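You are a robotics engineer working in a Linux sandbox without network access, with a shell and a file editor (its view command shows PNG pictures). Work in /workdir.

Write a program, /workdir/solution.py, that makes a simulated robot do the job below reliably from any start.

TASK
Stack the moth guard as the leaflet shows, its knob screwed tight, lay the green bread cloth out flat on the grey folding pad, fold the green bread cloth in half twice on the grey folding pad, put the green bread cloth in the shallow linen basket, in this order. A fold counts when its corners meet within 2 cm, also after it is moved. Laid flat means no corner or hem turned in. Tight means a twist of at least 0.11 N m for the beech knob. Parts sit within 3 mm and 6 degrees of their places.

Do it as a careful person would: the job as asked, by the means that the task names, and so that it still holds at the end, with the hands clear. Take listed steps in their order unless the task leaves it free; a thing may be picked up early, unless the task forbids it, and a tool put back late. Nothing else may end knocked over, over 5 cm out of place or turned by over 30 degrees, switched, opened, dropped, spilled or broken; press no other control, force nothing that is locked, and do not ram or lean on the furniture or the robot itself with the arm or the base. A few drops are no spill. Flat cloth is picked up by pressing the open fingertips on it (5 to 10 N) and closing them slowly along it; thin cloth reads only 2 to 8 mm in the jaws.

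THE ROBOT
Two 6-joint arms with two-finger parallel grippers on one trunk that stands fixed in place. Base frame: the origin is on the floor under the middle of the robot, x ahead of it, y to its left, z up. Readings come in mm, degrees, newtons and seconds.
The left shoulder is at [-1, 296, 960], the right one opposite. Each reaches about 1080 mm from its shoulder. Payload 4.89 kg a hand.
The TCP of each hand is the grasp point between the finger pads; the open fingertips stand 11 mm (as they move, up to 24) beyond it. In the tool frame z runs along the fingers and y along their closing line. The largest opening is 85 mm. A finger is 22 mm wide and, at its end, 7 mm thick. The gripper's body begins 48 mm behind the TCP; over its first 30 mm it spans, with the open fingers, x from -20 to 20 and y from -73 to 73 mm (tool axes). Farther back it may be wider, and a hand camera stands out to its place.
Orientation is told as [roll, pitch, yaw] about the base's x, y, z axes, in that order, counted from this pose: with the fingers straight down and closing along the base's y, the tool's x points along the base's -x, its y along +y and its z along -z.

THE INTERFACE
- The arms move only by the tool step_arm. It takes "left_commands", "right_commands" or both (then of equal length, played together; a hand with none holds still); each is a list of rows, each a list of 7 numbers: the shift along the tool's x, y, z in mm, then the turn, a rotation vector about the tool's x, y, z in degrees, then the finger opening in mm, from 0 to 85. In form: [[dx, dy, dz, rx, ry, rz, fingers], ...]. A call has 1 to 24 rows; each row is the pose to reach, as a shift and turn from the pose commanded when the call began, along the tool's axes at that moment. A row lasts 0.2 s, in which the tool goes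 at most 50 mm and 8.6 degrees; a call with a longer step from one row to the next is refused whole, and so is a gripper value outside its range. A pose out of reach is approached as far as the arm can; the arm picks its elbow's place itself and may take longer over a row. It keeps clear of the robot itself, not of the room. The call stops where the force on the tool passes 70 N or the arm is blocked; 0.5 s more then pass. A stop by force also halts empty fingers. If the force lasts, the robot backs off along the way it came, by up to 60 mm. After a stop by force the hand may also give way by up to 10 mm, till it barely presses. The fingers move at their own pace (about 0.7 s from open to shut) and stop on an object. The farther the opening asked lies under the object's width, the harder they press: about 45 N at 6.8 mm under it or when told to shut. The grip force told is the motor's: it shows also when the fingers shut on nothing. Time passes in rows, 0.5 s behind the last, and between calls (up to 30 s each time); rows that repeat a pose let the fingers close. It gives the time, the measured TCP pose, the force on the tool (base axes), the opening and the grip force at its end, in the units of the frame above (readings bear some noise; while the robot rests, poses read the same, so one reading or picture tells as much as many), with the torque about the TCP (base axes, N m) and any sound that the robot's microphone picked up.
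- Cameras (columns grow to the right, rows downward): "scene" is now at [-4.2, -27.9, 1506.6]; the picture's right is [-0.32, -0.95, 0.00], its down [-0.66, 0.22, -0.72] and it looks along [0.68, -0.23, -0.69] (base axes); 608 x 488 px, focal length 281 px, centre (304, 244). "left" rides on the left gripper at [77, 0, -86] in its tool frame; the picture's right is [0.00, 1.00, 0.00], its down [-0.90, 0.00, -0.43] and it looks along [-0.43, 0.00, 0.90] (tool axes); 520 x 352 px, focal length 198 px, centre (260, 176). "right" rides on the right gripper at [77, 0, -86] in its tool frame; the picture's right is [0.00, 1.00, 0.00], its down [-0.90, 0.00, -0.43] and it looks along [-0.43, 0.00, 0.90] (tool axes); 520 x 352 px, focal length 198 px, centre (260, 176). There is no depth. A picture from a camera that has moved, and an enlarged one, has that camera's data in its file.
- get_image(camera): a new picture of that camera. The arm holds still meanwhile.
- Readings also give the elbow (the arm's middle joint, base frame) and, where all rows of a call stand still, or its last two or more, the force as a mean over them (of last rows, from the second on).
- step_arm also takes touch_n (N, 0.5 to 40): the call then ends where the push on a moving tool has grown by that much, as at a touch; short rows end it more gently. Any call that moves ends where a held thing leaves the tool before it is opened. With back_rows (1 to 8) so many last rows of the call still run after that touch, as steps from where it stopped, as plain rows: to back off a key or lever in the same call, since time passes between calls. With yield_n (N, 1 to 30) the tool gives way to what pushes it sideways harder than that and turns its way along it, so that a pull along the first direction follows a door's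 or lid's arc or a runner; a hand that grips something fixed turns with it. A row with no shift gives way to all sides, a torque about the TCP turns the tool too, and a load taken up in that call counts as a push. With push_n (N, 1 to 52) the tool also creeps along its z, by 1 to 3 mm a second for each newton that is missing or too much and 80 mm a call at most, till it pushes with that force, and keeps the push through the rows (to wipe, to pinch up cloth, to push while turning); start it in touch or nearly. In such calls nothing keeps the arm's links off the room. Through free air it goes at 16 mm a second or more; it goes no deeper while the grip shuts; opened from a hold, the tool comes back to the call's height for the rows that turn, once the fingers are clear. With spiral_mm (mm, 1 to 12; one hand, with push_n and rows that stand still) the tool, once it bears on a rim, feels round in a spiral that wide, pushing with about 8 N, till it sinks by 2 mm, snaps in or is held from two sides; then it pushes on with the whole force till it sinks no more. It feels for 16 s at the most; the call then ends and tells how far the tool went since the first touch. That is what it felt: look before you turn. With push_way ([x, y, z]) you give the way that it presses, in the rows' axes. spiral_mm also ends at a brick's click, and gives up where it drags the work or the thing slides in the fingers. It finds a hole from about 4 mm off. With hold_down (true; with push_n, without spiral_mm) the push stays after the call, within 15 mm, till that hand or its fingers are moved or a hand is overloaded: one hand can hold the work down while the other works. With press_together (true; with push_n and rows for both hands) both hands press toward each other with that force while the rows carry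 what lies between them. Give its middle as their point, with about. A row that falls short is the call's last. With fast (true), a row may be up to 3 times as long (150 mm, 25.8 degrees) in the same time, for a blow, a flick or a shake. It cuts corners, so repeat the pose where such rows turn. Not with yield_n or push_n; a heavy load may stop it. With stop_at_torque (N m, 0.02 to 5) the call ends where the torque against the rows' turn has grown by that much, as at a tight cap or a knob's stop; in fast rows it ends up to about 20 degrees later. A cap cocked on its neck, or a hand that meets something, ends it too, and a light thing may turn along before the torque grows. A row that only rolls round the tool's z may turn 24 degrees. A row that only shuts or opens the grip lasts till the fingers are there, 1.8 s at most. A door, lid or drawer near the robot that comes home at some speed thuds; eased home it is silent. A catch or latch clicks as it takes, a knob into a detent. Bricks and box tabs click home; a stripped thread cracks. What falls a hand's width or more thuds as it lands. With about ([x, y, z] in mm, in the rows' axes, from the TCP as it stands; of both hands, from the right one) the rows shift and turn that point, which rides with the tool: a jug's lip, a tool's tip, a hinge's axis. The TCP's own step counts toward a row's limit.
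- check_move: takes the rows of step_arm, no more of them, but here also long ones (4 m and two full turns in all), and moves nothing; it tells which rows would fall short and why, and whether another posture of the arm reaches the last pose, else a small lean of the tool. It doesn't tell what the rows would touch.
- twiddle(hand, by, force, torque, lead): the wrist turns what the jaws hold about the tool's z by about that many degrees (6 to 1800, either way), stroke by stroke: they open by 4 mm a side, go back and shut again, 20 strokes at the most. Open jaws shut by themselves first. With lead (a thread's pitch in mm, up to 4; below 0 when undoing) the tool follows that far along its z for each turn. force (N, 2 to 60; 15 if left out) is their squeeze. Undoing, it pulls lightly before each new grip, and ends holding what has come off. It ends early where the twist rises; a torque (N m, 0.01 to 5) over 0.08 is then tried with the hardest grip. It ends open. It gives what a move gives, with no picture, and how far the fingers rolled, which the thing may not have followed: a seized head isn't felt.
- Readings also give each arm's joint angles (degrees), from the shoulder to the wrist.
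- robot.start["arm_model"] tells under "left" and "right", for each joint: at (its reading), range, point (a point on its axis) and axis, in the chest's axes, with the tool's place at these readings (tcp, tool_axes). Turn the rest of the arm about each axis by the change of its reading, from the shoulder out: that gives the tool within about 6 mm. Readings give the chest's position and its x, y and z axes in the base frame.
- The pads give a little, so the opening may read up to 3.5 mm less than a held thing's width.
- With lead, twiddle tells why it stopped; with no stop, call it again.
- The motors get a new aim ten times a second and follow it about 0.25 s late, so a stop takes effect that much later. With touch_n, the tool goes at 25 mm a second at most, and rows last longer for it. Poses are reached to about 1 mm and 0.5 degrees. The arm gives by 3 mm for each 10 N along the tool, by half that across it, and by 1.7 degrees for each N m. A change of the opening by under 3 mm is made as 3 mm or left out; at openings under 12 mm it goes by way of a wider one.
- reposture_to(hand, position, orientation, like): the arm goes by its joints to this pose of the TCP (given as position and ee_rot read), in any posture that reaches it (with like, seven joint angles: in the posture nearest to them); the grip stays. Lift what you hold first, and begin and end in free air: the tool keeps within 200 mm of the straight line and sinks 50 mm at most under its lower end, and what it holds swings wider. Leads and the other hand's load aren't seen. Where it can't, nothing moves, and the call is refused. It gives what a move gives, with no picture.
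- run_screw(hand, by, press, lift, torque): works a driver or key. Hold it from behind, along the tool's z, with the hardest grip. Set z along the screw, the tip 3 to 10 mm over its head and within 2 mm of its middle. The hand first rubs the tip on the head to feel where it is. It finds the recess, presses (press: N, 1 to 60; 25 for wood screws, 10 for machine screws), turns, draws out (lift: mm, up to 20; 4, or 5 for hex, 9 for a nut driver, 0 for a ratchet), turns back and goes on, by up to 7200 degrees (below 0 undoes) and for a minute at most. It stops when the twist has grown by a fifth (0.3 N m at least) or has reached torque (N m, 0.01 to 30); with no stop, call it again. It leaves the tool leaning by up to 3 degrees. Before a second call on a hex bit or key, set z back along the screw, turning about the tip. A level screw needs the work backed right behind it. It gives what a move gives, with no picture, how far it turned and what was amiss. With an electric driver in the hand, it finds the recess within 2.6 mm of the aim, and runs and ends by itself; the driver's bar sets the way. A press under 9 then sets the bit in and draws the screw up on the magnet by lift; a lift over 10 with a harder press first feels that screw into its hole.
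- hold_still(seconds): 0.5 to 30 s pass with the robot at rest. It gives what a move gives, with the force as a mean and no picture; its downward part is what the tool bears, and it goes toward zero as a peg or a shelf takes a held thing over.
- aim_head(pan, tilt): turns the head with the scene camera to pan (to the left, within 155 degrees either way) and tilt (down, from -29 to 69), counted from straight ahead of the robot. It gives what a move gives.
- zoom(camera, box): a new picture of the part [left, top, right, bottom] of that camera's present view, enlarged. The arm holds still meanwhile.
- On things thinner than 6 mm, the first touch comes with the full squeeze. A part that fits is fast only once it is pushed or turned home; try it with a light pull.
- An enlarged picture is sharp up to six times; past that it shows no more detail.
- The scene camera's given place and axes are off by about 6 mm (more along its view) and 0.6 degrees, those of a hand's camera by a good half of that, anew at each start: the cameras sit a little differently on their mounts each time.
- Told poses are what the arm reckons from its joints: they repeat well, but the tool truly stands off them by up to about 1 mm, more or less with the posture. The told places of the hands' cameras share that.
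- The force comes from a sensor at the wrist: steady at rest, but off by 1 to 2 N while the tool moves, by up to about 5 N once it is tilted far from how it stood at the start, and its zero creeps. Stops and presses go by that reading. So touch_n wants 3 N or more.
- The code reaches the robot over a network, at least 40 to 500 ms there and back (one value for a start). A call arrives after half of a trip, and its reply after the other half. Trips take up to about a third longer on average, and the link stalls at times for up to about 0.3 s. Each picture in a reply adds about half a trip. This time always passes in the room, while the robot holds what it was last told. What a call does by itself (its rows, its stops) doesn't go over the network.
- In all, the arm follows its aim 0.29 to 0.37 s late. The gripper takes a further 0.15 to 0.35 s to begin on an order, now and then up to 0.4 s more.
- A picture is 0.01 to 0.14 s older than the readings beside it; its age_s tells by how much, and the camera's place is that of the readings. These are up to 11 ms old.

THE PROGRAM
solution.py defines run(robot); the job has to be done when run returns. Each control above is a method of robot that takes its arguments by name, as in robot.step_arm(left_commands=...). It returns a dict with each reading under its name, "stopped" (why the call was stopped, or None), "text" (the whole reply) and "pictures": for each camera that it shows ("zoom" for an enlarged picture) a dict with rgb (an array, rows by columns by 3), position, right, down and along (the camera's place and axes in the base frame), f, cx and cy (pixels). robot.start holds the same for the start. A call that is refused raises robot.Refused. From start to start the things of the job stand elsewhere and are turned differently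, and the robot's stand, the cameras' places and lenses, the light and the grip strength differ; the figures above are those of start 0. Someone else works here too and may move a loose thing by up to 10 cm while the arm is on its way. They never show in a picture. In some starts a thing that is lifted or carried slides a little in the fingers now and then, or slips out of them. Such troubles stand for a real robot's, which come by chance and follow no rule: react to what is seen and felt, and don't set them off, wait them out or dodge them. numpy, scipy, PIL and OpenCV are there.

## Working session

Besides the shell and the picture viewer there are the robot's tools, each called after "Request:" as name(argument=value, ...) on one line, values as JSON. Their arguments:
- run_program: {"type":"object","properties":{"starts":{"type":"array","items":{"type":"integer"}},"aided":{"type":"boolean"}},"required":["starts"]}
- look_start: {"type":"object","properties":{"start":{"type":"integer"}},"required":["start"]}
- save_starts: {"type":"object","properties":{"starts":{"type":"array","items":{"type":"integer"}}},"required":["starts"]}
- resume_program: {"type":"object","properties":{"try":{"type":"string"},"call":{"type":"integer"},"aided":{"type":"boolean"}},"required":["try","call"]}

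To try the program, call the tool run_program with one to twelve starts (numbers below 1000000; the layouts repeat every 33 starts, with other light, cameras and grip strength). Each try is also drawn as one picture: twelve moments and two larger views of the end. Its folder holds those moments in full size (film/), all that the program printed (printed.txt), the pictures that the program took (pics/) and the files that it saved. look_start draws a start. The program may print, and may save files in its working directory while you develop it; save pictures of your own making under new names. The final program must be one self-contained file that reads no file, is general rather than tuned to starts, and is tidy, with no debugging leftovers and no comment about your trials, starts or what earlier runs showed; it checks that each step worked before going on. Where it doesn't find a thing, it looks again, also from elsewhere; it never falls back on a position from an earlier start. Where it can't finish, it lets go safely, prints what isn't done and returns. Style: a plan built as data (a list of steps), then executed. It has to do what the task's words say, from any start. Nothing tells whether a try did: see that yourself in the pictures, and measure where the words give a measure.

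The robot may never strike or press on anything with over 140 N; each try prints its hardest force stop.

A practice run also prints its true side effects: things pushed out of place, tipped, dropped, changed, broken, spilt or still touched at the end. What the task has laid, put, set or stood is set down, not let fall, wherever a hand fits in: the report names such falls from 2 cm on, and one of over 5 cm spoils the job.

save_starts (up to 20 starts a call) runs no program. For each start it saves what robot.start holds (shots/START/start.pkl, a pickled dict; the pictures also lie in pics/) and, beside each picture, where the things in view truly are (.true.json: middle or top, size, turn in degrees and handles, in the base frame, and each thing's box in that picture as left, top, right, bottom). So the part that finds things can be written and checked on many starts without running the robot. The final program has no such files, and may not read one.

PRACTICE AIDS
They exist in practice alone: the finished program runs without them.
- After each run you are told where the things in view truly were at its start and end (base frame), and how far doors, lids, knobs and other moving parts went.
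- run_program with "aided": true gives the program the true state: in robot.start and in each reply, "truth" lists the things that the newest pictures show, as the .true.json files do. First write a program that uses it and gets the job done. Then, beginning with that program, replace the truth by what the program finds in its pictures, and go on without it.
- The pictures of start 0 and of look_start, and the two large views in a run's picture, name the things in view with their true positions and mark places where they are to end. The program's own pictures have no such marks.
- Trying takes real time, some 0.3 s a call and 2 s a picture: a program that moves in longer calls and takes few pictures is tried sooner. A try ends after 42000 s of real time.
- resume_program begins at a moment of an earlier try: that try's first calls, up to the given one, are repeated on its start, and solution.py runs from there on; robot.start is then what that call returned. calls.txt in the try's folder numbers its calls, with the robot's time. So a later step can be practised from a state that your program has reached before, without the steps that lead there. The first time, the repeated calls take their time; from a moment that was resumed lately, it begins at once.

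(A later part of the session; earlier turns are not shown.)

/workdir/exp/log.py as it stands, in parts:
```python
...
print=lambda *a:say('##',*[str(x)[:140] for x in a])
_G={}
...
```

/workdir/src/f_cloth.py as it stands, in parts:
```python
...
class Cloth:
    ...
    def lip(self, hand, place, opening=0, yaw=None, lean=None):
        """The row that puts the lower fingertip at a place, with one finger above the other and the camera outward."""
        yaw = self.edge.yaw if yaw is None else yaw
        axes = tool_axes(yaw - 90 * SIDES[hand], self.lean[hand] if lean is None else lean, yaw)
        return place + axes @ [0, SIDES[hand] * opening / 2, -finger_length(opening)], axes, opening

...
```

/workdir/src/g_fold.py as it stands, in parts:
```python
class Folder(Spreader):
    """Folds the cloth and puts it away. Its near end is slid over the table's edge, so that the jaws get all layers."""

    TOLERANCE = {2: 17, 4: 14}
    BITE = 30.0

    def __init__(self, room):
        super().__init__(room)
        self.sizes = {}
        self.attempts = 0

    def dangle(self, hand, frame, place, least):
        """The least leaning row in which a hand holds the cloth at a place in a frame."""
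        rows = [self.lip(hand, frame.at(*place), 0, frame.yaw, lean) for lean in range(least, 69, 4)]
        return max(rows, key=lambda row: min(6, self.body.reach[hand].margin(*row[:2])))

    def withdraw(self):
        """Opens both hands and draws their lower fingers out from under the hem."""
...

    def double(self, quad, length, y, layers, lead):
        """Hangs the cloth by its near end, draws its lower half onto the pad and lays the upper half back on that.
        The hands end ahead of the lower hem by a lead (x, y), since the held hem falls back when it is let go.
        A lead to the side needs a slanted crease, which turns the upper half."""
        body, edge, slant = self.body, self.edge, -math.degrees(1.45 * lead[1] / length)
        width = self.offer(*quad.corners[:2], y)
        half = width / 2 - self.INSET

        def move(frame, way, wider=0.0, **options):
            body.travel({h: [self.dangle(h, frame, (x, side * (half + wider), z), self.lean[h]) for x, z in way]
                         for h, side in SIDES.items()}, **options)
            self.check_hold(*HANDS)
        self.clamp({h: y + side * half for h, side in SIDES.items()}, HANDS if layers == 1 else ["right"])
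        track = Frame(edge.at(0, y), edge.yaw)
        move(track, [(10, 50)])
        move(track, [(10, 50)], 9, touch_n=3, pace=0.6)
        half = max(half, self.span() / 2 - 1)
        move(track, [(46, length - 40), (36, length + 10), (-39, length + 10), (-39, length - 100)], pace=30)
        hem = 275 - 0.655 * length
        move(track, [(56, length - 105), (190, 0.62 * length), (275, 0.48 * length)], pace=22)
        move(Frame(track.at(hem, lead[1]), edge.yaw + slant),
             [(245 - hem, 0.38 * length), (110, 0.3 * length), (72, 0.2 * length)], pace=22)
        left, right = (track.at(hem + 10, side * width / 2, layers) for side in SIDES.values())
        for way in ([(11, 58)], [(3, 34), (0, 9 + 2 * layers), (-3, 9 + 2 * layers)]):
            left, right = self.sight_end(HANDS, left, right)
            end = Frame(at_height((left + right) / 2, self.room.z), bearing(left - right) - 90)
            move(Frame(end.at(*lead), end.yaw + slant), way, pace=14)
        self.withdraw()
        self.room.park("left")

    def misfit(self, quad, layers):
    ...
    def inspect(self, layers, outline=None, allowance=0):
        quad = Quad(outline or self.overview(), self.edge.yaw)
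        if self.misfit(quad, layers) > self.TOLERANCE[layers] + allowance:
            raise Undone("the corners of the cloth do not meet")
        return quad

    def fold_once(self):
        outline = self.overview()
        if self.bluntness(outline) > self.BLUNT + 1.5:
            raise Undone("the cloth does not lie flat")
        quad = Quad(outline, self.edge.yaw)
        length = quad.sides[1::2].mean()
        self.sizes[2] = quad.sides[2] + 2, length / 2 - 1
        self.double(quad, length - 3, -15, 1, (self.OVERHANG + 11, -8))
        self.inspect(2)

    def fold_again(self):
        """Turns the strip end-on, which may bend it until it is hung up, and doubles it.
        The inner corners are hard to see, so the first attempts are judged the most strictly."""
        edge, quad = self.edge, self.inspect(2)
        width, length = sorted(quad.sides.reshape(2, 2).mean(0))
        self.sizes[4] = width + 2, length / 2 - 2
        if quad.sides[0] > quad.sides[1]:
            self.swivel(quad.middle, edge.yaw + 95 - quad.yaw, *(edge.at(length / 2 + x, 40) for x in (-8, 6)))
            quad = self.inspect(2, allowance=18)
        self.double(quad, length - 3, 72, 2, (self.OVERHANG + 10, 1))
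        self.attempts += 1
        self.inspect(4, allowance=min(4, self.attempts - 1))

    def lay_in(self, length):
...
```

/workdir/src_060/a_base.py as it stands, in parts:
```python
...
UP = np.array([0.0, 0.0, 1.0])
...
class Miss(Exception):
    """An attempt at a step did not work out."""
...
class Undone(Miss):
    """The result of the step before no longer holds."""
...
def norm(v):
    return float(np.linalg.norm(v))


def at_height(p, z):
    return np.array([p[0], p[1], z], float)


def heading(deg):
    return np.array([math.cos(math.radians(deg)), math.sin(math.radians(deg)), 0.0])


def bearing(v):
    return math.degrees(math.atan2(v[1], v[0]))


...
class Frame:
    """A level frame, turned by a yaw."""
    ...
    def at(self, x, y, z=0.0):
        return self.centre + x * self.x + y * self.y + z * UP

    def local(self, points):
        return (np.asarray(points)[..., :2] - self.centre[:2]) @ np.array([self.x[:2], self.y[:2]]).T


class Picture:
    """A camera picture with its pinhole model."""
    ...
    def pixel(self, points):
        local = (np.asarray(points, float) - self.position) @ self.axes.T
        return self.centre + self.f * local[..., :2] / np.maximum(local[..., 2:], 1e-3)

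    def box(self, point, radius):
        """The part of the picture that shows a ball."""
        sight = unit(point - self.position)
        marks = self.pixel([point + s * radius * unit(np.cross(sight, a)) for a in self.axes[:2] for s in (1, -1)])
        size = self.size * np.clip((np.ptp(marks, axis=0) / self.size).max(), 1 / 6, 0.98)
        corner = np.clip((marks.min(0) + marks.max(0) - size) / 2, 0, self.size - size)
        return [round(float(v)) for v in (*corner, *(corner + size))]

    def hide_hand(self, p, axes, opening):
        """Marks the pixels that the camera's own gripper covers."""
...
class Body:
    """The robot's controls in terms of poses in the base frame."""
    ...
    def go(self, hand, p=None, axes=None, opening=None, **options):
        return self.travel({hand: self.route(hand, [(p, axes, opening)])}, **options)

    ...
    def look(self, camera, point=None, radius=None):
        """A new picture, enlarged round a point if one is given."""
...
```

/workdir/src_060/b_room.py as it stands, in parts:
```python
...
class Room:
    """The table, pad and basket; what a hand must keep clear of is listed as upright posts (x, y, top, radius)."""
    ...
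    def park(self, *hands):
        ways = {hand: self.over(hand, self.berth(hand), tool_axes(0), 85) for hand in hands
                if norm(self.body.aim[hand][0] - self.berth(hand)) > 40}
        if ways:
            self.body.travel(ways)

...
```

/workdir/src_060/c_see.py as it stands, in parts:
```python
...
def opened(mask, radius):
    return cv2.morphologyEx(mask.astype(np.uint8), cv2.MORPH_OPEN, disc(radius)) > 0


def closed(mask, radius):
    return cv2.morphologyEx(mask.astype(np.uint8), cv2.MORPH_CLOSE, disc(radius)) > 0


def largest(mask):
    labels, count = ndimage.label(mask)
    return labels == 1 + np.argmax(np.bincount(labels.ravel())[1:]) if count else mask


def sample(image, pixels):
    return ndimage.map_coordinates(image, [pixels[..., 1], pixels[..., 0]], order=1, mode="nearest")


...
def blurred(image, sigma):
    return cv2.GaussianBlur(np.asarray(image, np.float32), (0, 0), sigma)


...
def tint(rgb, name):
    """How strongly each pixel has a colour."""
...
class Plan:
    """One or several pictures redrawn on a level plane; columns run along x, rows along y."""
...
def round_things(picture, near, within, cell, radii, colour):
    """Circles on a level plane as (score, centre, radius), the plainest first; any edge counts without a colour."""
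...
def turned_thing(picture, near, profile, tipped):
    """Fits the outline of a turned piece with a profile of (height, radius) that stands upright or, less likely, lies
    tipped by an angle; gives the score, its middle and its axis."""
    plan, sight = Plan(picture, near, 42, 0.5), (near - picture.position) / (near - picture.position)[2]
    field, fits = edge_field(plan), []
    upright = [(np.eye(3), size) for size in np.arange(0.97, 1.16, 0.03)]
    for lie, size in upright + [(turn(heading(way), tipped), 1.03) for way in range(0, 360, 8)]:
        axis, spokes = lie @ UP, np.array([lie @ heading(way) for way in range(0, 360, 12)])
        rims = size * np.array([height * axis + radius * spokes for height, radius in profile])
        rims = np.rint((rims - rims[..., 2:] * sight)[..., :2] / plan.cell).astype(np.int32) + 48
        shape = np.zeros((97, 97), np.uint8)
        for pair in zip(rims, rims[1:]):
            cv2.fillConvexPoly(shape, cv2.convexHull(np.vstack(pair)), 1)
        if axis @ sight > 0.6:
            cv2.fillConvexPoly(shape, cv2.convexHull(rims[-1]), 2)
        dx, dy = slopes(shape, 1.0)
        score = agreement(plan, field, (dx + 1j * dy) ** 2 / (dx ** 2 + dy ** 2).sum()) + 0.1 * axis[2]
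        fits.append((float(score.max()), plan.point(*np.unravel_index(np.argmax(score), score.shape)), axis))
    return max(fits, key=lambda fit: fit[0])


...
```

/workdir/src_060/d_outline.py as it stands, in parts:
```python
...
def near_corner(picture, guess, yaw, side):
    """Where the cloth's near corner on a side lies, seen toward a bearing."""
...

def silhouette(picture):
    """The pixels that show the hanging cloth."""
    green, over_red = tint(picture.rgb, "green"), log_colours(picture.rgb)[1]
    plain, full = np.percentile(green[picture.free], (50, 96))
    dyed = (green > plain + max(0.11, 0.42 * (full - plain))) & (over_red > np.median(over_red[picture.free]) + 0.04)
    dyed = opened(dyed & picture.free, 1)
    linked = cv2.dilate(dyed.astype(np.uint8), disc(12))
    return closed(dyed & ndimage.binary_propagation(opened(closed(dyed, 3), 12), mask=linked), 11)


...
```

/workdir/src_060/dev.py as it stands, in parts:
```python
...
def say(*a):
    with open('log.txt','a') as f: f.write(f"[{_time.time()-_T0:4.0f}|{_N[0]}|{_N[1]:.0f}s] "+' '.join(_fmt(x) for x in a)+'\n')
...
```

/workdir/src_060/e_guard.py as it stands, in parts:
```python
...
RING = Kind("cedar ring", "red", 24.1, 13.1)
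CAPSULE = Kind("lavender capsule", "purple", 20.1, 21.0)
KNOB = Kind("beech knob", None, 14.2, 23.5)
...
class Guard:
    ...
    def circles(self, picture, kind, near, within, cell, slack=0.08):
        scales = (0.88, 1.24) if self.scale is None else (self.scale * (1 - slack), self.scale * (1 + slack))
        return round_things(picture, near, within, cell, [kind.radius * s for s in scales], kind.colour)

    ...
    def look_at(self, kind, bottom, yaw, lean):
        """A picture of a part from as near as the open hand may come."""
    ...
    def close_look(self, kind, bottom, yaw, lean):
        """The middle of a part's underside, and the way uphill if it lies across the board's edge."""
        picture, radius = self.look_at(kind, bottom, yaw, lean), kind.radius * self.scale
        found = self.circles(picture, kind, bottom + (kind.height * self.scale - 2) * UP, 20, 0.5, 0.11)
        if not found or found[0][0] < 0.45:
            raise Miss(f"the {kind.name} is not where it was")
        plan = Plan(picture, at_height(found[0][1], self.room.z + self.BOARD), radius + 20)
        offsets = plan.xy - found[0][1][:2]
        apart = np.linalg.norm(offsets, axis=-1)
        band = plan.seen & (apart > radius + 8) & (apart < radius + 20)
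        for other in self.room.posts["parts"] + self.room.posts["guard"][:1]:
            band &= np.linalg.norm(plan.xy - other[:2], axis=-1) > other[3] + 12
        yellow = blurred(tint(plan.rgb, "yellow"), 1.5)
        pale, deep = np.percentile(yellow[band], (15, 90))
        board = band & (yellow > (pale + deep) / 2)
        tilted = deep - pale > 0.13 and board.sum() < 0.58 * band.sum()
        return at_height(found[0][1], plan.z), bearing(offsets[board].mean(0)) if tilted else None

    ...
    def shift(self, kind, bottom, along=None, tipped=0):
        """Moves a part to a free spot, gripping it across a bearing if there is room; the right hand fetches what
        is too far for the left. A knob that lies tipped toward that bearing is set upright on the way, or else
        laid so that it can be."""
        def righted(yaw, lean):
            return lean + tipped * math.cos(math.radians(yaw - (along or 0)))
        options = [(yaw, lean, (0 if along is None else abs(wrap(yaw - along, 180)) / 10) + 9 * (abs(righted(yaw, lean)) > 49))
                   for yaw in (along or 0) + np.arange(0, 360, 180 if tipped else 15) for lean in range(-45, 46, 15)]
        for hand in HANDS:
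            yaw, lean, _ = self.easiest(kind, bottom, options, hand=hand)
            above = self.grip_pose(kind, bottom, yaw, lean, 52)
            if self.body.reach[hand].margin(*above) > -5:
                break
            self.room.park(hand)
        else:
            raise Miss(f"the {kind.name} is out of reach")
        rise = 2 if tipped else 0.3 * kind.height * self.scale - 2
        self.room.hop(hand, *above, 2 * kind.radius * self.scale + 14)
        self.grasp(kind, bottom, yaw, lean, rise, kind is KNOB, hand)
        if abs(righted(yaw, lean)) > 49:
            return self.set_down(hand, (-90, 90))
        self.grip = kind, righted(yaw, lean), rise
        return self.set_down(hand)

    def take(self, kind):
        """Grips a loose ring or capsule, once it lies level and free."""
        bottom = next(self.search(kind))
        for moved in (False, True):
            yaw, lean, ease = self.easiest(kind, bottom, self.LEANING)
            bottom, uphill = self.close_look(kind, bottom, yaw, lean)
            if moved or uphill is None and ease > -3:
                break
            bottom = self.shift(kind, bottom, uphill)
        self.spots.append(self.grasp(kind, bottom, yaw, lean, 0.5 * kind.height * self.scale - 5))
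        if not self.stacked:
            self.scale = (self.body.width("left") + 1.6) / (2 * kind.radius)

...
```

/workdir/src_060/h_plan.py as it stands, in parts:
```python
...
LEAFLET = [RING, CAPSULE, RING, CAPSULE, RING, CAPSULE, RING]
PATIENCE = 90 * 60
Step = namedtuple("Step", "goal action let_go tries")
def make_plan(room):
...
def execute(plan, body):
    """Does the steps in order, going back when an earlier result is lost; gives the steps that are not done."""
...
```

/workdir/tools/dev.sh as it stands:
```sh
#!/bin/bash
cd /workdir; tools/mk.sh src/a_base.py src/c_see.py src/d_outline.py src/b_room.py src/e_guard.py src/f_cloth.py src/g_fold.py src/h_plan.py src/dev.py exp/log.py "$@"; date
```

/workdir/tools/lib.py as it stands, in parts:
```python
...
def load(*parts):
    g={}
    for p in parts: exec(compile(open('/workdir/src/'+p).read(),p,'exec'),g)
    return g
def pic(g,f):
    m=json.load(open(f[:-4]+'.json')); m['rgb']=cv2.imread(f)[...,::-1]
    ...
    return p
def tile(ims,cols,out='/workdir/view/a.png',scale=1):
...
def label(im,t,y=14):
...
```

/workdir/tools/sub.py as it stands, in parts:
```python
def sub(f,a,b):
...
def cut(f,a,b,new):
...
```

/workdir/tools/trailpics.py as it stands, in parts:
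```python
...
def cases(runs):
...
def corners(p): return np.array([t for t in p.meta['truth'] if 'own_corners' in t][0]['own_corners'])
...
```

View /workdir/view/a.png

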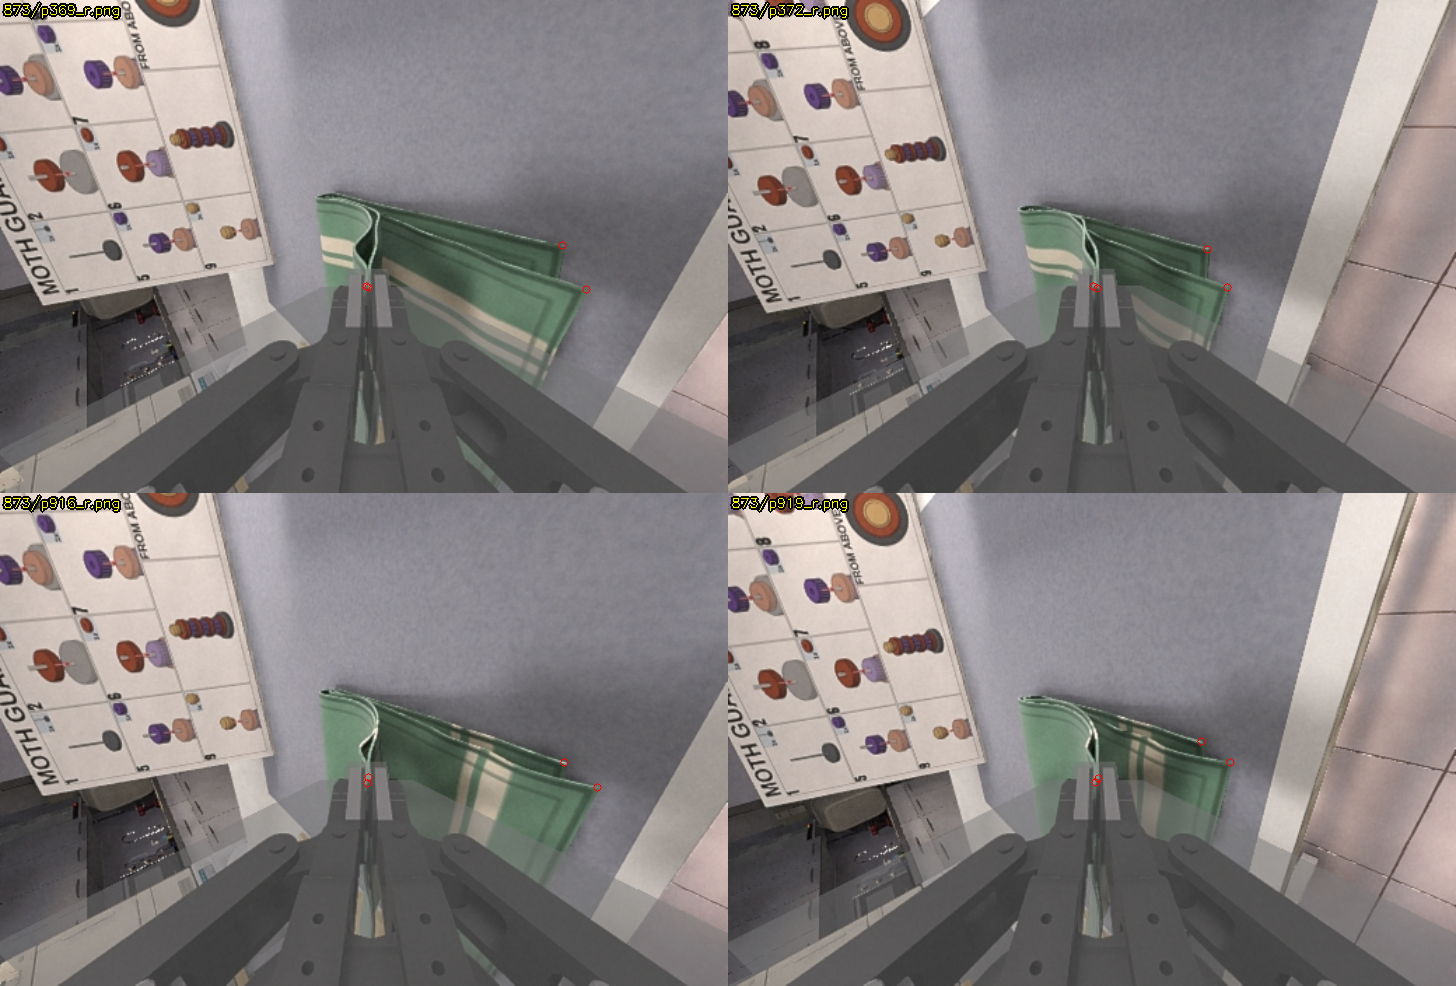

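```bash
cd /workdir && cat tools/sub.py; python3 - <<'E'
import sys; sys.path.insert(0,'tools')
s=open('src/d_outline.py').read()
new='''def layer_tips(picture, corner, yaw):
    """The outermost tips of the layers round the cloth's near right corner, from the near side to the right one."""
    plan = Plan(picture, corner, 36, 0.5)
    green = tint(plan.rgb, "green")
    plain, full = np.percentile(green[plan.seen], (30, 94))
    places = plan.xy[largest(closed(opened(plan.seen & (green > (plain + full) / 2), 1), 2))]
    if len(places) < 800:
        raise Miss("the corner of the cloth is not where it should be")
    return np.array([at_height(places[np.argmin(places @ heading(yaw + way)[:2])], plan.z) for way in (20, 45, 70)])


def silhouette('''
s=s.replace('def silhouette(',new,1); open('src/d_outline.py','w').write(s)
E
cat > tools/trailtest.py <<'E'
import sys; sys.path.insert(0,'tools')
from trailpics import *
ims=[]; o=[]
f_=lambda v:','.join(f'{x:.0f}' for x in np.ravel(v))
for d,E,n,fs in cases(sys.argv[1:]):
    s=f'{d[5:8]}_{d[-3:]}:{n}'; es=[]
    for f in fs:
        p=pic(g,f); c=corners(p); low=c[np.argsort(c[:,2])[:2]]; L=E.local(low); guess=E.at(*L.min(0),2)
        try: guess=near_corner(p,guess,E.yaw,-1)
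        except Miss: pass
        try: t=layer_tips(p,guess,E.yaw)
        except Miss: es.append(-1); continue
        e=np.linalg.norm(t[:,None]-t,axis=-1).max(); es.append(e); tr=norm(low[0]-low[1])
        if abs(e-tr)>5.5:
            pl=Plan(p,guess,36,0.3); im=np.where(pl.seen[...,None],pl.rgb,pl.rgb//2+60).astype(np.uint8)
            for q in t: cv2.circle(im,tuple(map(int,(q[:2]-pl.origin)/0.3)),5,(255,255,0),1)
            for q in low: cv2.circle(im,tuple(map(int,(q[:2]-pl.origin)/0.3)),2,(255,0,0),-1)
            ims.append(label(im,f'{s} {e:.0f}/{tr:.0f}'))
    o.append(f'{s} {f_(es)}/{tr:.0f} m{f_(E.local(t[::2].mean(0))-L.mean(0))}')
print(' | '.join(o)); print(len(ims))
if ims: tile(ims[:24],6)
E
rm -f view/a.png; time python3 tools/trailtest.py 056 057 059 060 062
```

```text
def sub(f,a,b):
    f='/workdir/'+f; s=open(f).read(); assert s.count(a)==1,(f,a,s.count(a)); open(f,'w').write(s.replace(a,b))
def cut(f,a,b,new):
    f='/workdir/'+f; s=open(f).read(); i=s.index(a); j=s.index(b,i+1) if b else len(s); open(f,'w').write(s[:i]+new+s[j:])
056_825:495 8,6/5 m2,3 | 056_825:816 1,1/9 m-2,2 | 056_830:410 1,2/4 m-1,1 | 056_832:393 1,2/1 m0,-1 | 056_836:491 1,1/1 m0,-0 | 056_838:395 1,2/3 m-0,-0 | 056_842:594 3,2/4 m-1,-0 | 056_842:786 1,1/10 m1,-2 | 056_848:504 2,3/3 m-0,-2 | 056_850:408 1,1/6 m-0,-3 | 056_854:396 2,1/6 m1,0 | 059_870:493 1,1/14 m3,-4 | 059_871:467 1,2/5 m1,-1 | 059_872:427 3,2/5 m1,-1 | 059_873:379 23,23/22 m-0,0 | 059_873:926 17,18/18 m1,1 | 059_874:857 6,7/6 m1,2 | 059_876:457 2,2/3 m-0,-1 | 059_877:426 7,7/5 m0,2 | 059_878:399 2,1/2 m0,-1 | 059_878:550 17,16/15 m1,-0 | 059_878:757 1,1/5 m-2,-0 | 059_879:758 25,24/24 m0,0 | 059_879:939 1,1/3 m-0,-0 | 059_880:516 18,18/16 m1,-1 | 059_881:420 7,6/6 m-0,0 | 060_882:542 1,1/3 m-1,-2 | 060_883:394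 1,1/5 m1,-1 | 060_884:396 1,1/3 m-0,1 | 060_885:378 2,3/2 m0,-1 | 060_886:648 2,2/2 m1,1 | 060_887:449 1,1/12 m-3,-0 | 060_888:533 1,4/3 m2,1 | 060_888:773 2,1/3 m-1,0 | 060_889:420 3,2/2 m1,0 | 060_890:400 3,3/2 m0,-1 | 060_893:598 1,1/5 m0,1 | 060_908:388 1,4/2 m0,0 | 060_911:400 1,2/1 m0,-1 | 062_905:185 2,2/2 m0,-1 | 062_906:307 2,1/16 m-2,0 | 062_909:194 1,1/2 m1,-1 | 062_910:199 1,2/2 m2,1 | 062_912:195 4,2/3 m0,-0 | 062_914:329 24,24/21 m2,4 | 062_916:276 1,1/2 m-0,-0 | 062_917:294 2,1/2 m-1,2 | 062_918:198 17,16/16 m0,3 | 062_977:230 1,1/4 m2,-1
10
real	0m17.911s
user	0m9.117s
sys	0m1.349s
```

View /workdir/view/a.png

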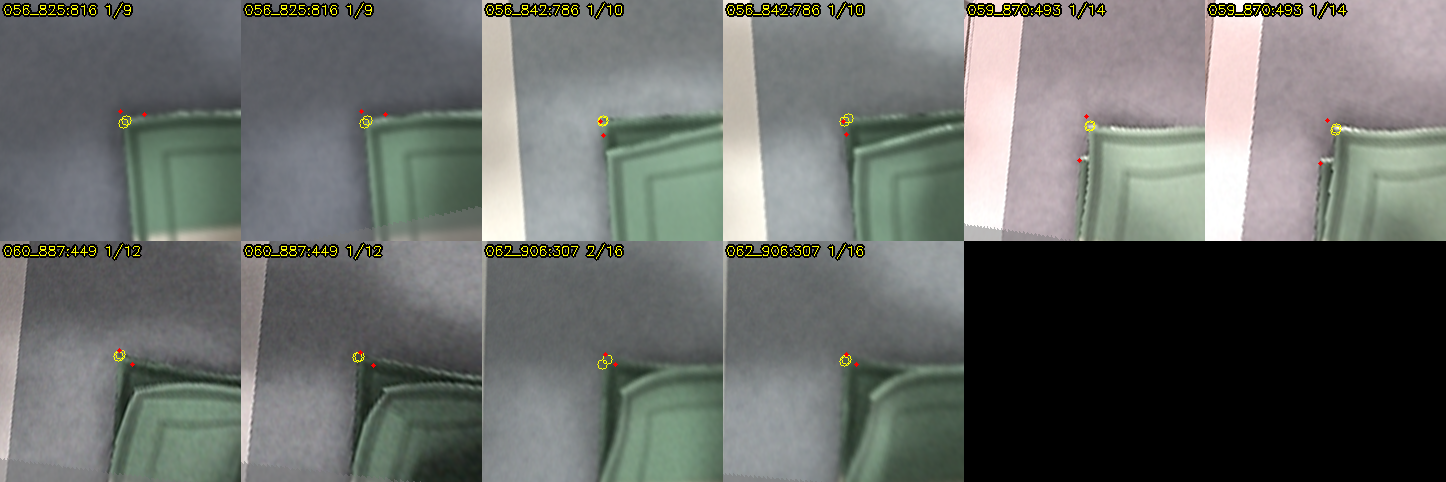

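```bash
cd /workdir && python3 - <<'E'
import sys; sys.path.insert(0,'tools')
from sub import *
cut('src/d_outline.py','def layer_tips(','def silhouette(','''def layer_tips(picture, corner):
    """The tips of the layers that show round a corner of the cloth, as steps in its two edges.
    The corner is a frame whose axes run along these edges."""
    marks = np.arange(-26, 30, 0.25)
    points = corner.at(marks[:, None, None], marks[:, None])
    pixels = picture.pixel(points)
    seen = sample(np.pad(picture.free, 1).astype(float), pixels + 1) > 0.99
    green = blurred(sample(tint(picture.rgb, "green"), pixels), 2)
    cloth = largest(closed(opened(seen & (green > np.percentile(green, (30, 92)).mean()), 3), 4))
    tips = []
    for flip in (0, 1):
        rows, free, places = (a.swapaxes(0, flip) for a in (cloth, ndimage.binary_erosion(seen, iterations=3), points))
        edge = ndimage.median_filter(np.where(rows.any(1), rows.argmax(1), len(marks) - 5), 13)
        known = free[np.arange(len(marks)), edge]
        step = (edge[:-12] - edge[12:]) * known[12:] * known[:-12]
        peaks = ndimage.maximum_position(step, *ndimage.label(step > 6)[:1], range(1, 1 + ndimage.label(step > 6)[1]))
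        tips += [places[k + 8, edge[k + 12]] for k, in peaks]
    return tips


''')
E
cat > tools/trailtest.py <<'E'
import sys; sys.path.insert(0,'tools')
from trailpics import *
ims=[]; o=[]
f_=lambda v:','.join(f'{x:.0f}' for x in np.ravel(v))
sp=lambda t:max([norm(a-b) for a in t for b in t],default=-1)
def show(p,guess,t,low,txt):
    pl=Plan(p,guess,32,0.25); im=np.where(pl.seen[...,None],pl.rgb,pl.rgb//2+60).astype(np.uint8)
    for q in t: cv2.circle(im,tuple(map(int,(q[:2]-pl.origin)/0.25)),5,(255,255,0),1)
    for q in low: cv2.circle(im,tuple(map(int,(q[:2]-pl.origin)/0.25)),2,(255,0,0),-1)
    ims.append(label(im,txt))
for d,E,n,fs in cases(sys.argv[1:]):
    s=f'{d[5:8]}_{d[-3:]}:{n}'; es=[]
    for f in fs:
        p=pic(g,f); c=corners(p); low=c[np.argsort(c[:,2])[:2]]; L=E.local(low); guess=E.at(*L.min(0),2)
        try: guess=near_corner(p,guess,E.yaw,-1)
        except Miss: pass
        t=layer_tips(p,Frame(guess,E.yaw)); e=sp(t); es.append(e); tr=norm(L[0]-L[1])
        if abs(e-tr)>5.5: show(p,guess,t,low,f'{s} {e:.0f}/{tr:.0f}')
    if max(tr,*es)>6 or min(es)<0: o.append(f'{s} {f_(es)}/{tr:.0f}')
    for l in open(d+'/log.txt'):
        if 'CLOSE1' in l and 0<n-int(l.split('|')[1])<12:
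            p=pic(g,f"{d}/p{int(l.split('|')[1]):03d}_rz.png"); t=layer_tips(p,Frame(guess+2*UP,E.yaw)); show(p,guess+2*UP,t,corners(p),f'{s} after {sp(t):.0f}/{sp(corners(p)):.0f}')
print(' | '.join(o)); print(len(ims))
if ims: tile(ims[:30],6)
E
rm -f view/a.png; time python3 tools/trailtest.py 056 059 060 062
```

```text
056_825:816 1,1/7 | 059_870:493 10,10/13 | 059_873:379 22,21/22 | 059_873:926 16,17/17 | 059_878:550 15,14/15 | 059_879:758 24,24/24 | 059_880:516 16,17/16 | 062_914:329 20,22/19 | 062_918:198 15,14/14
12
real	0m14.600s
user	0m10.418s
sys	0m1.168s
```

View /workdir/view/a.png

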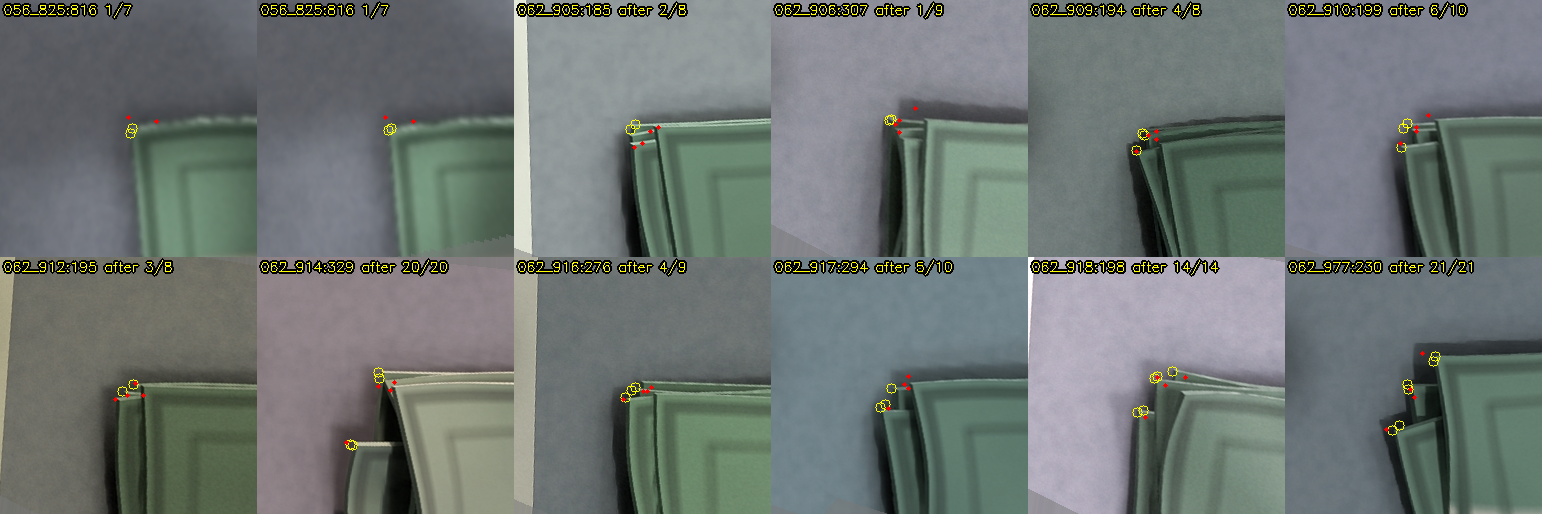

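```bash
cd /workdir && python3 - <<'E'
import sys; sys.path.insert(0,'tools')
from sub import *
cut('src/d_outline.py','def layer_tips(','def silhouette(','''def layer_tips(picture, corner):
    """The tips of the layers that show round a corner of the cloth, as steps in its two edges.
    The corner is a frame whose axes run along these edges."""
    marks = np.arange(-26, 30, 0.25)
    points = corner.at(marks[:, None, None], marks[:, None])
    pixels, tips = picture.pixel(points), []
    seen = sample(np.pad(picture.free, 1).astype(float), pixels + 1) > 0.99
    green = blurred(sample(tint(picture.rgb, "green"), pixels), 2)
    cloth = largest(closed(opened(seen & (green > np.percentile(green, (30, 92)).mean()), 3), 4))
    for flip in (0, 1):
        rows, free, places = (a.swapaxes(0, flip) for a in (cloth, ndimage.binary_erosion(seen, iterations=3), points))
        edge = ndimage.median_filter(np.where(rows.any(1), rows.argmax(1), len(marks) - 5), 13)
        known = free[np.arange(len(marks)), edge]
        step = (edge[:-12] - edge[12:]) * known[12:] * known[:-12]
        labels, count = ndimage.label(step > 6)
        tips += [places[k + 8, edge[k + 12]] for k, in ndimage.maximum_position(step, labels, range(1, count + 1))]
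    return tips


''')
f='src/g_fold.py'
sub(f,'''    def double(self''','''    def sight_tips(self, corner):
        return layer_tips(self.body.look("right", corner.centre, 40), corner)

    def double(self''')
sub(f,'''which turns the upper half."""''','''which turns the upper half.
        Gives the lower half's right corner and the tips of its layers, as seen before they were covered."""''')
sub(f,'''            move(Frame(end.at(*lead), end.yaw + slant), way, pace=14)
        self.withdraw()
        self.room.park("left")
''','''            corner = Frame(right, end.yaw)
            tips = self.sight_tips(corner) if layers > 1 else []
            move(Frame(end.at(*lead), end.yaw + slant), way, pace=14)
        self.withdraw()
        self.room.park("left")
        return corner, tips
''')
sub(f,'(self.OVERHANG + 11, -8)','(self.OVERHANG + 9, -8.5)')
sub(f,'TOLERANCE = {2: 17, 4: 14}','TOLERANCE = {2: 17, 4: 15}\n    SPREAD = 12.0')
sub(f,'''        self.double(quad, length - 3, 72, 2, (self.OVERHANG + 10, 1))
        self.attempts += 1
        self.inspect(4, allowance=min(4, self.attempts - 1))
''','''        corner, tips = self.double(quad, length - 3, 72, 2, (self.OVERHANG + 10, 1))
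        allowance = min(5, 1.5 * self.attempts)
        self.attempts += 1
        self.body.go("right", *self.dangle("right", corner, (85, 45, 75), self.lean["right"])[:2], 14)
        tips += self.sight_tips(corner)
        if any(norm(a - b) > self.SPREAD + allowance for a in tips for b in tips):
            raise Undone("the four corners of the cloth are too far apart")
        self.inspect(4, allowance=allowance)
''')
sub(f,'The inner corners are hard to see, so the first attempts are judged the most strictly.','The corners may shift a little on the way to the basket, so the first attempts are judged the most strictly.')
sub('src/h_plan.py','PATIENCE = 90 * 60','PATIENCE = 100 * 60')
f='src/c_see.py'
sub(f,'''    plan, sight = Plan(picture, near, 42, 0.5), (near - picture.position) / (near - picture.position)[2]
''','''    half = int(3.4 * profile.max())
    plan, sight = Plan(picture, near, 18 + half / 2, 0.5), (near - picture.position) / (near - picture.position)[2]
''')
sub(f,'.astype(np.int32) + 48\n        shape = np.zeros((97, 97), np.uint8)','.astype(np.int32) + half\n        shape = np.zeros((2 * half + 1,) * 2, np.uint8)')
f='src/e_guard.py'
sub(f,'''        """The middle of a part's underside, and the way uphill if it lies across the board's edge."""
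        picture, radius = self.look_at(kind, bottom, yaw, lean), kind.radius * self.scale
        found = self.circles(picture, kind, bottom + (kind.height * self.scale - 2) * UP, 20, 0.5, 0.11)
''','''        """The place under a part's middle, and how it slopes: not at all, up a bearing across the board's edge,
        or toward a bearing by a right angle, on its rim."""
        picture, radius, height = self.look_at(kind, bottom, yaw, lean), kind.radius * self.scale, kind.height * self.scale
        found = self.circles(picture, kind, bottom + (height - 2) * UP, 20, 0.5, 0.11)
        if not found or found[0][0] < 0.6:
            profile = 0.96 * np.array([(-height / 2, radius), (height / 2, radius)])
            score, middle, axis = turned_thing(picture, bottom + (radius - self.BOARD / 2) * UP, profile, 90)
            if score > 0.45 and axis[2] < 0.5:
                return at_height(middle, bottom[2]), (bearing(axis), 90)
''')
sub(f,'bearing(offsets[board].mean(0)) if tilted else None','(bearing(offsets[board].mean(0)), 0) if tilted else ()')
sub(f,'''            bottom, uphill = self.close_look(kind, bottom, yaw, lean)
            if moved or uphill is None and ease > -3:
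                break
            bottom = self.shift(kind, bottom, uphill)
''','''            bottom, slope = self.close_look(kind, bottom, yaw, lean)
            if moved or not slope and ease > -3:
                break
            bottom = self.shift(kind, bottom, *slope)
''')
sub(f,'A knob that lies tipped toward','A part that lies tipped toward')
sub(f,'rise = 2 if tipped else 0.3 * kind.height * self.scale - 2','rise = 2 + kind.radius - KNOB.radius if tipped else 0.3 * kind.height * self.scale - 2')
sub(f,'rise, kind is KNOB, hand)','rise, kind is KNOB or tipped, hand)')
sub(f,'self.grip = kind, righted(yaw, lean), rise','self.grip = kind, righted(yaw, lean), 2 if tipped else rise')
E
cat > tools/rimtest.py <<'E'
import sys,re,time; sys.path.insert(0,'tools')
from lib import *
g=load('a_base.py','c_see.py','d_outline.py','b_room.py','e_guard.py'); globals().update(g)
prof=lambda k,s:0.96*s*np.array([(-k.height/2,k.radius),(k.height/2,k.radius)])
for n in (215,221,226,232,238,243):
    p=pic(g,f'runs/063_start957/pics/{n}_zoom.png'); t=time.time()
    r=turned_thing(p,np.array([690,108,742+9+19.5]),prof(RING,1.0),90); print(n,round(r[0],2),r[1].round(),round(bearing(r[2])),round(r[2][2],1),round(time.time()-t,1))
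o=[]
for d in sorted(glob.glob('runs/060_*')+glob.glob('runs/059_*')):
    T=[l for l in open(d+'/log.txt') if '.top' in l]
    if not T: continue
    s=float(T[0].split()[-1]); last=int(T[-1].split('|')[1])
    for l in open(d+'/log.txt'):
        if '.grasp' in l and int(l.split('|')[1])<last:
            n=int(l.split('|')[1]); f=[f'{d}/p{k:03d}_lz.png' for k in range(n-9,n) if os.path.exists(f'{d}/p{k:03d}_lz.png')]
            if not f: continue
            p=pic(g,f[-1]); ts=[t for t in p.meta['truth'] if t['name'] in(RING.name,CAPSULE.name,KNOB.name)]
            if not ts: continue
            t=min(ts,key=lambda t:norm(p.pixel(t['centre'])-p.size/2))
            if t['name']==KNOB.name: continue
            k=RING if t['name']==RING.name else CAPSULE; c=np.array(t['centre'])
            fo=round_things(p,c+(k.height*s/2-2)*UP,20,0.5,[k.radius*s*x for x in(.89,1.11)],k.colour); sc=fo[0][0] if fo else 0
            o.append(sc)
            if sc<0.66:
                r=turned_thing(p,c+(k.radius*s-k.height*s/2-4.5)*UP,prof(k,s),90); print(d[-3:],n,k.name[-4:],round(sc,2),t['tilt'],round(r[0],2),round(r[2][2],1),end=' | ')
print(len(o),np.percentile(o,(0,5,50)).round(2))
E
time python3 tools/rimtest.py; cat tools/dev.sh tools/res.sh; cat exp/all.py; grep -n "held thing\|^1[5-7][0-9] " runs/063_start957/calls.txt | tr '\n' ';' | cut -c1-900
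```

```text
215 0.92 [692. 102. 770.] -58 -0.0 1.3
221 0.91 [692. 104. 770.] -58 -0.0 1.3
226 0.9 [691. 102. 770.] -58 -0.0 1.7
232 0.89 [692. 103. 770.] -58 -0.0 1.4
238 0.88 [691. 104. 770.] -58 -0.0 1.3
243 0.91 [692. 104. 770.] -58 -0.0 1.9
228 [0.69 0.71 0.79]
#!/bin/bash
cd /workdir; tools/mk.sh src/a_base.py src/c_see.py src/d_outline.py src/b_room.py src/e_guard.py src/f_cloth.py src/g_fold.py src/h_plan.py src/dev.py exp/log.py "$@"; date
#!/bin/bash
# res.sh exp/X.py rundir:call ... : dev build with the states of earlier tries; setup(robot) gives room, plan
cd /workdir; python3 - "${@:2}" <<'P' > exp/_room.py
import sys
print('def setup(robot):\n    b=Body(robot); room=Room(b); plan=make_plan(room)')
for a in sys.argv[1:]:
    d,n=a.split(':'); s=[l.split(' ',1)[1] for l in open(f'runs/{d}/state.txt') if int(l.split(' ',1)[0])<=int(n)][-1]
    print(f"    if _START=={d.split('start')[1]}: _N[0]={n}; S={s.strip()}")
print("    for o,d in zip((room,_G['G'],_G['C'],b),S): vars(o).update(d)\n    return room,plan")
P
tools/dev.sh exp/_room.py $1
_LIMIT=5400
_c2=Body.call
def _timed(self,name,**k):
    if _time.time()-_T0>_LIMIT: raise RuntimeError('time')
    return _c2(self,name,**k)
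Body.call=_timed
def _run(robot):
    room=Room(Body(robot)); plan=make_plan(room)
    for part in ([s._replace(tries=5) for s in plan[:11]],plan[11:]):
        try: say('LEFT',[s.goal[:12] for s in execute(part,room.body)][:1])
        except RuntimeError: say('TIME'); return
        except Exception: say('CRASH',_tb.format_exc()[-500:].replace('\n',' ')[-330:]); plan[3].let_go()
150:150 296.1 s step_arm;151:151 296.2 s zoom;152:152 300.2 s step_arm;153:153 303.7 s step_arm;154:154 305.1 s step_arm;155:155 306.9 s step_arm;156:156 308.5 s step_arm;157:157 312.5 s step_arm;158:158 316.0 s step_arm;159:159 317.4 s step_arm;160:160 321.0 s step_arm;161:161 324.3 s step_arm;162:162 324.4 s zoom;163:163 326.7 s step_arm;164:164 329.4 s step_arm;165:165 330.4 s step_arm;166:166 332.4 s step_arm;167:167 334.8 s step_arm;168:168 334.9 s zoom;169:169 336.1 s step_arm;170:170 336.2 s zoom;171:171 336.3 s zoom;172:172 337.8 s step_arm;173:173 342.3 s step_arm;174:174 343.7 s step_arm;175:175 344.6 s step_arm;176:176 347.0 s step_arm;177:177 347.1 s zoom;178:178 350.5 s step_arm;179:179 350.6 s zoom;
real	0m57.860s
user	0m31.454s
sys	0m1.607s
```

```bash
cd /workdir; cat > tools/posetest.py <<'E'
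import sys; sys.path.insert(0,'tools')
from lib import *
g=load('a_base.py','c_see.py','d_outline.py','b_room.py','e_guard.py','f_cloth.py','g_fold.py'); globals().update(g)
F=Folder.__new__(Folder); c=Frame(np.zeros(3),0)
for lean in (32,40,48,56):
  for place in ((85,45,75),(75,30,75),(80,35,85)):
    p,ax,_=F.lip('right',c.at(*place),0,0,lean)
    P=Picture(dict(rgb=np.zeros((352,520,3),np.uint8),position=p+ax@[77,0,-86],right=ax@[0,1,0],down=ax@[-.9,0,-.43],along=ax@[-.43,0,.9],f=198,cx=260,cy=176)); P.hide_hand(p,ax,14)
    m=np.arange(-26,30,2.); px=P.pixel(c.at(m[:,None,None],m[:,None])); seen=sample(np.pad(P.free,1).astype(float),px+1)>.99
    print(lean,place,P.position.round(),P.pixel(c.centre).round(),seen.mean().round(2),P.box(c.centre,40))
E
python3 tools/posetest.py; grep -n "def go" -A8 src/a_base.py
cat > exp/rim.py <<'E'
def _run(robot):
    room=Room(Body(robot)); plan=make_plan(room); G=_G['G']; b=room.body
    b.go('left',b.aim['left'][0]+130*UP,opening=85)
    execute(plan[:2],b)
    G.scale=1.01; G.base=room.z+9; G.top=G.base+1.01*(14.7+3*34.1); G.stacked=LEAFLET[:6]; G.rod=np.array([761.,-116,0])
    say('LEFT',[s.goal for s in execute([plan[9]._replace(tries=2)],b)])
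E
tools/dev.sh exp/rim.py; grep -n "def calibrate" -A16 src/b_room.py
```

```text
32 (85, 45, 75) [ 27. -32. 168.] [430. 135.] 1.0 [335, 69, 520, 194]
32 (75, 30, 75) [ 17. -47. 168.] [405. 154.] 1.0 [333, 96, 500, 209]
32 (80, 35, 85) [ 22. -42. 178.] [415. 145.] 1.0 [345, 87, 509, 198]
40 (85, 45, 75) [ 14. -32. 159.] [454. 142.] 0.94 [314, 68, 520, 207]
40 (75, 30, 75) [  4. -47. 159.] [423. 162.] 1.0 [336, 98, 520, 222]
40 (80, 35, 85) [  9. -42. 169.] [436. 152.] 1.0 [338, 88, 520, 211]
48 (85, 45, 75) [  3. -32. 149.] [480. 150.] 0.76 [264, 60, 520, 233]
48 (75, 30, 75) [ -7. -47. 149.] [443. 171.] 0.97 [316, 101, 520, 240]
48 (80, 35, 85) [ -2. -42. 159.] [460. 161.] 0.9 [311, 89, 520, 230]
56 (85, 45, 75) [ -6. -32. 137.] [508. 161.] 0.58 [186, 45, 520, 272]
56 (75, 30, 75) [-16. -47. 137.] [463. 183.] 0.85 [276, 101, 520, 266]
56 (80, 35, 85) [-11. -42. 147.] [487. 173.] 0.71 [256, 83, 520, 262]
316:    def go(self, hand, p=None, axes=None, opening=None, **options):
317-        return self.travel({hand: self.route(hand, [(p, axes, opening)])}, **options)
318-
319-    def camera(self, hand, pose):
320-        """Where a hand's camera is, and its axes, with the tool at a pose."""
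321-        picture, (p, axes), _ = self.first[hand]
322-        change = pose[1] @ axes.T
323-        return pose[0] + change @ (picture.position - p) + pose[1] @ self.camera_offset[hand], picture.axes @ change.T
324-
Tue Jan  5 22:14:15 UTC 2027
96:    def calibrate(self):
97-        """Finds where the hand cameras sit, from their own fingers seen against several backgrounds."""
98-        body = self.body
99-        self.park(*HANDS)
100-        views = {h: [body.first[h]] for h in HANDS}
101-        body.camera_offset = {h: np.zeros(3) for h in HANDS}
102-        for yaw in (110, 55, -50, 0):
103-            body.travel({h: [(None, tool_axes(yaw * body.reach[h].side), 85)] for h in HANDS})
104-            for hand in HANDS:
105-                views[hand].append((body.look(hand), body.pose(hand), body.width(hand)))
106-        body.camera_offset = {h: camera_offset(views[h]) for h in HANDS}
107-
108-    def sight_pad(self, near):
109-        """Looks for the pad round a place, moving over it; gives the pad, the green heaps on it and two pictures."""
110-        for _ in range(3):
111-            pictures = [self.view("right", near + [-70, y, 0], 500, leans=(0, 10, 20, 30), yaws=(0,)) for y in (0, -240)]
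112-            z = table_height(pictures, near, self.z + np.arange(-130, 130, 4.0))
```

Request:
resume_program(try="063_start957", call=175, aided=true)

```text
start 957: the program ran to its end; ended at 507 s after 83 calls; force stops 0; side effects: none; picture: runs/064_start957/film.png
truly, at the start (base frame, mm): moth guard foot middle [761.0, -116.0, 822.0], turned -96.0 degrees; cedar ring middle [662.0, 85.0, 754.0], turned 116.0 degrees; lavender capsule middle [777.0, -36.0, 761.0], turned -61.0 degrees; cedar ring middle [609.0, -9.0, 754.0], turned -119.0 degrees; lavender capsule middle [892.0, 15.0, 761.0], turned -96.0 degrees; cedar ring middle [740.0, 32.0, 757.0], turned -96.0 degrees; lavender capsule middle [906.0, -79.0, 761.0], turned -84.0 degrees; cedar ring middle [674.0, -121.0, 757.0], turned 64.0 degrees; beech knob middle [835.0, -121.0, 763.0], turned -119.0 degrees; green bread cloth middle [778.0, -380.0, 767.0], its own corners [[874.0, -388.0, 757.0], [796.0, -458.0, 743.0], [716.0, -422.0, 754.0], [815.0, -299.0, 773.0]], 22% lying open; grey folding pad top [775.0, -399.0, 742.0], turned -96.0 degrees; basket top [708.0, -753.0, 747.0], turned -87.0 degrees; moth guard board middle [768.0, -51.0, 746.0], turned -96.0 degrees
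truly, at the end (base frame, mm): moth guard foot middle [761.0, -116.0, 822.0], turned -96.0 degrees; cedar ring middle [761.0, -116.0, 876.0], turned 17.0 degrees; lavender capsule middle [761.0, -116.0, 790.0], turned -70.0 degrees; cedar ring middle [761.0, -117.0, 807.0], turned -116.0 degrees; lavender capsule middle [761.0, -117.0, 824.0], turned -106.0 degrees; cedar ring middle [761.0, -116.0, 772.0], turned -136.0 degrees; lavender capsule middle [761.0, -117.0, 858.0], turned -93.0 degrees; cedar ring middle [761.0, -116.0, 841.0], turned 50.0 degrees; beech knob middle [740.0, 33.0, 763.0], turned -133.0 degrees; green bread cloth middle [778.0, -380.0, 767.0], its own corners [[874.0, -388.0, 757.0], [796.0, -458.0, 743.0], [716.0, -422.0, 754.0], [815.0, -299.0, 773.0]], 22% lying open; basket top [708.0, -753.0, 747.0], turned -87.0 degrees; moth guard board middle [768.0, -51.0, 746.0], turned -96.0 degrees; moth guard leaflet middle [1062.0, -401.0, 875.0], turned -111.0 degrees
```

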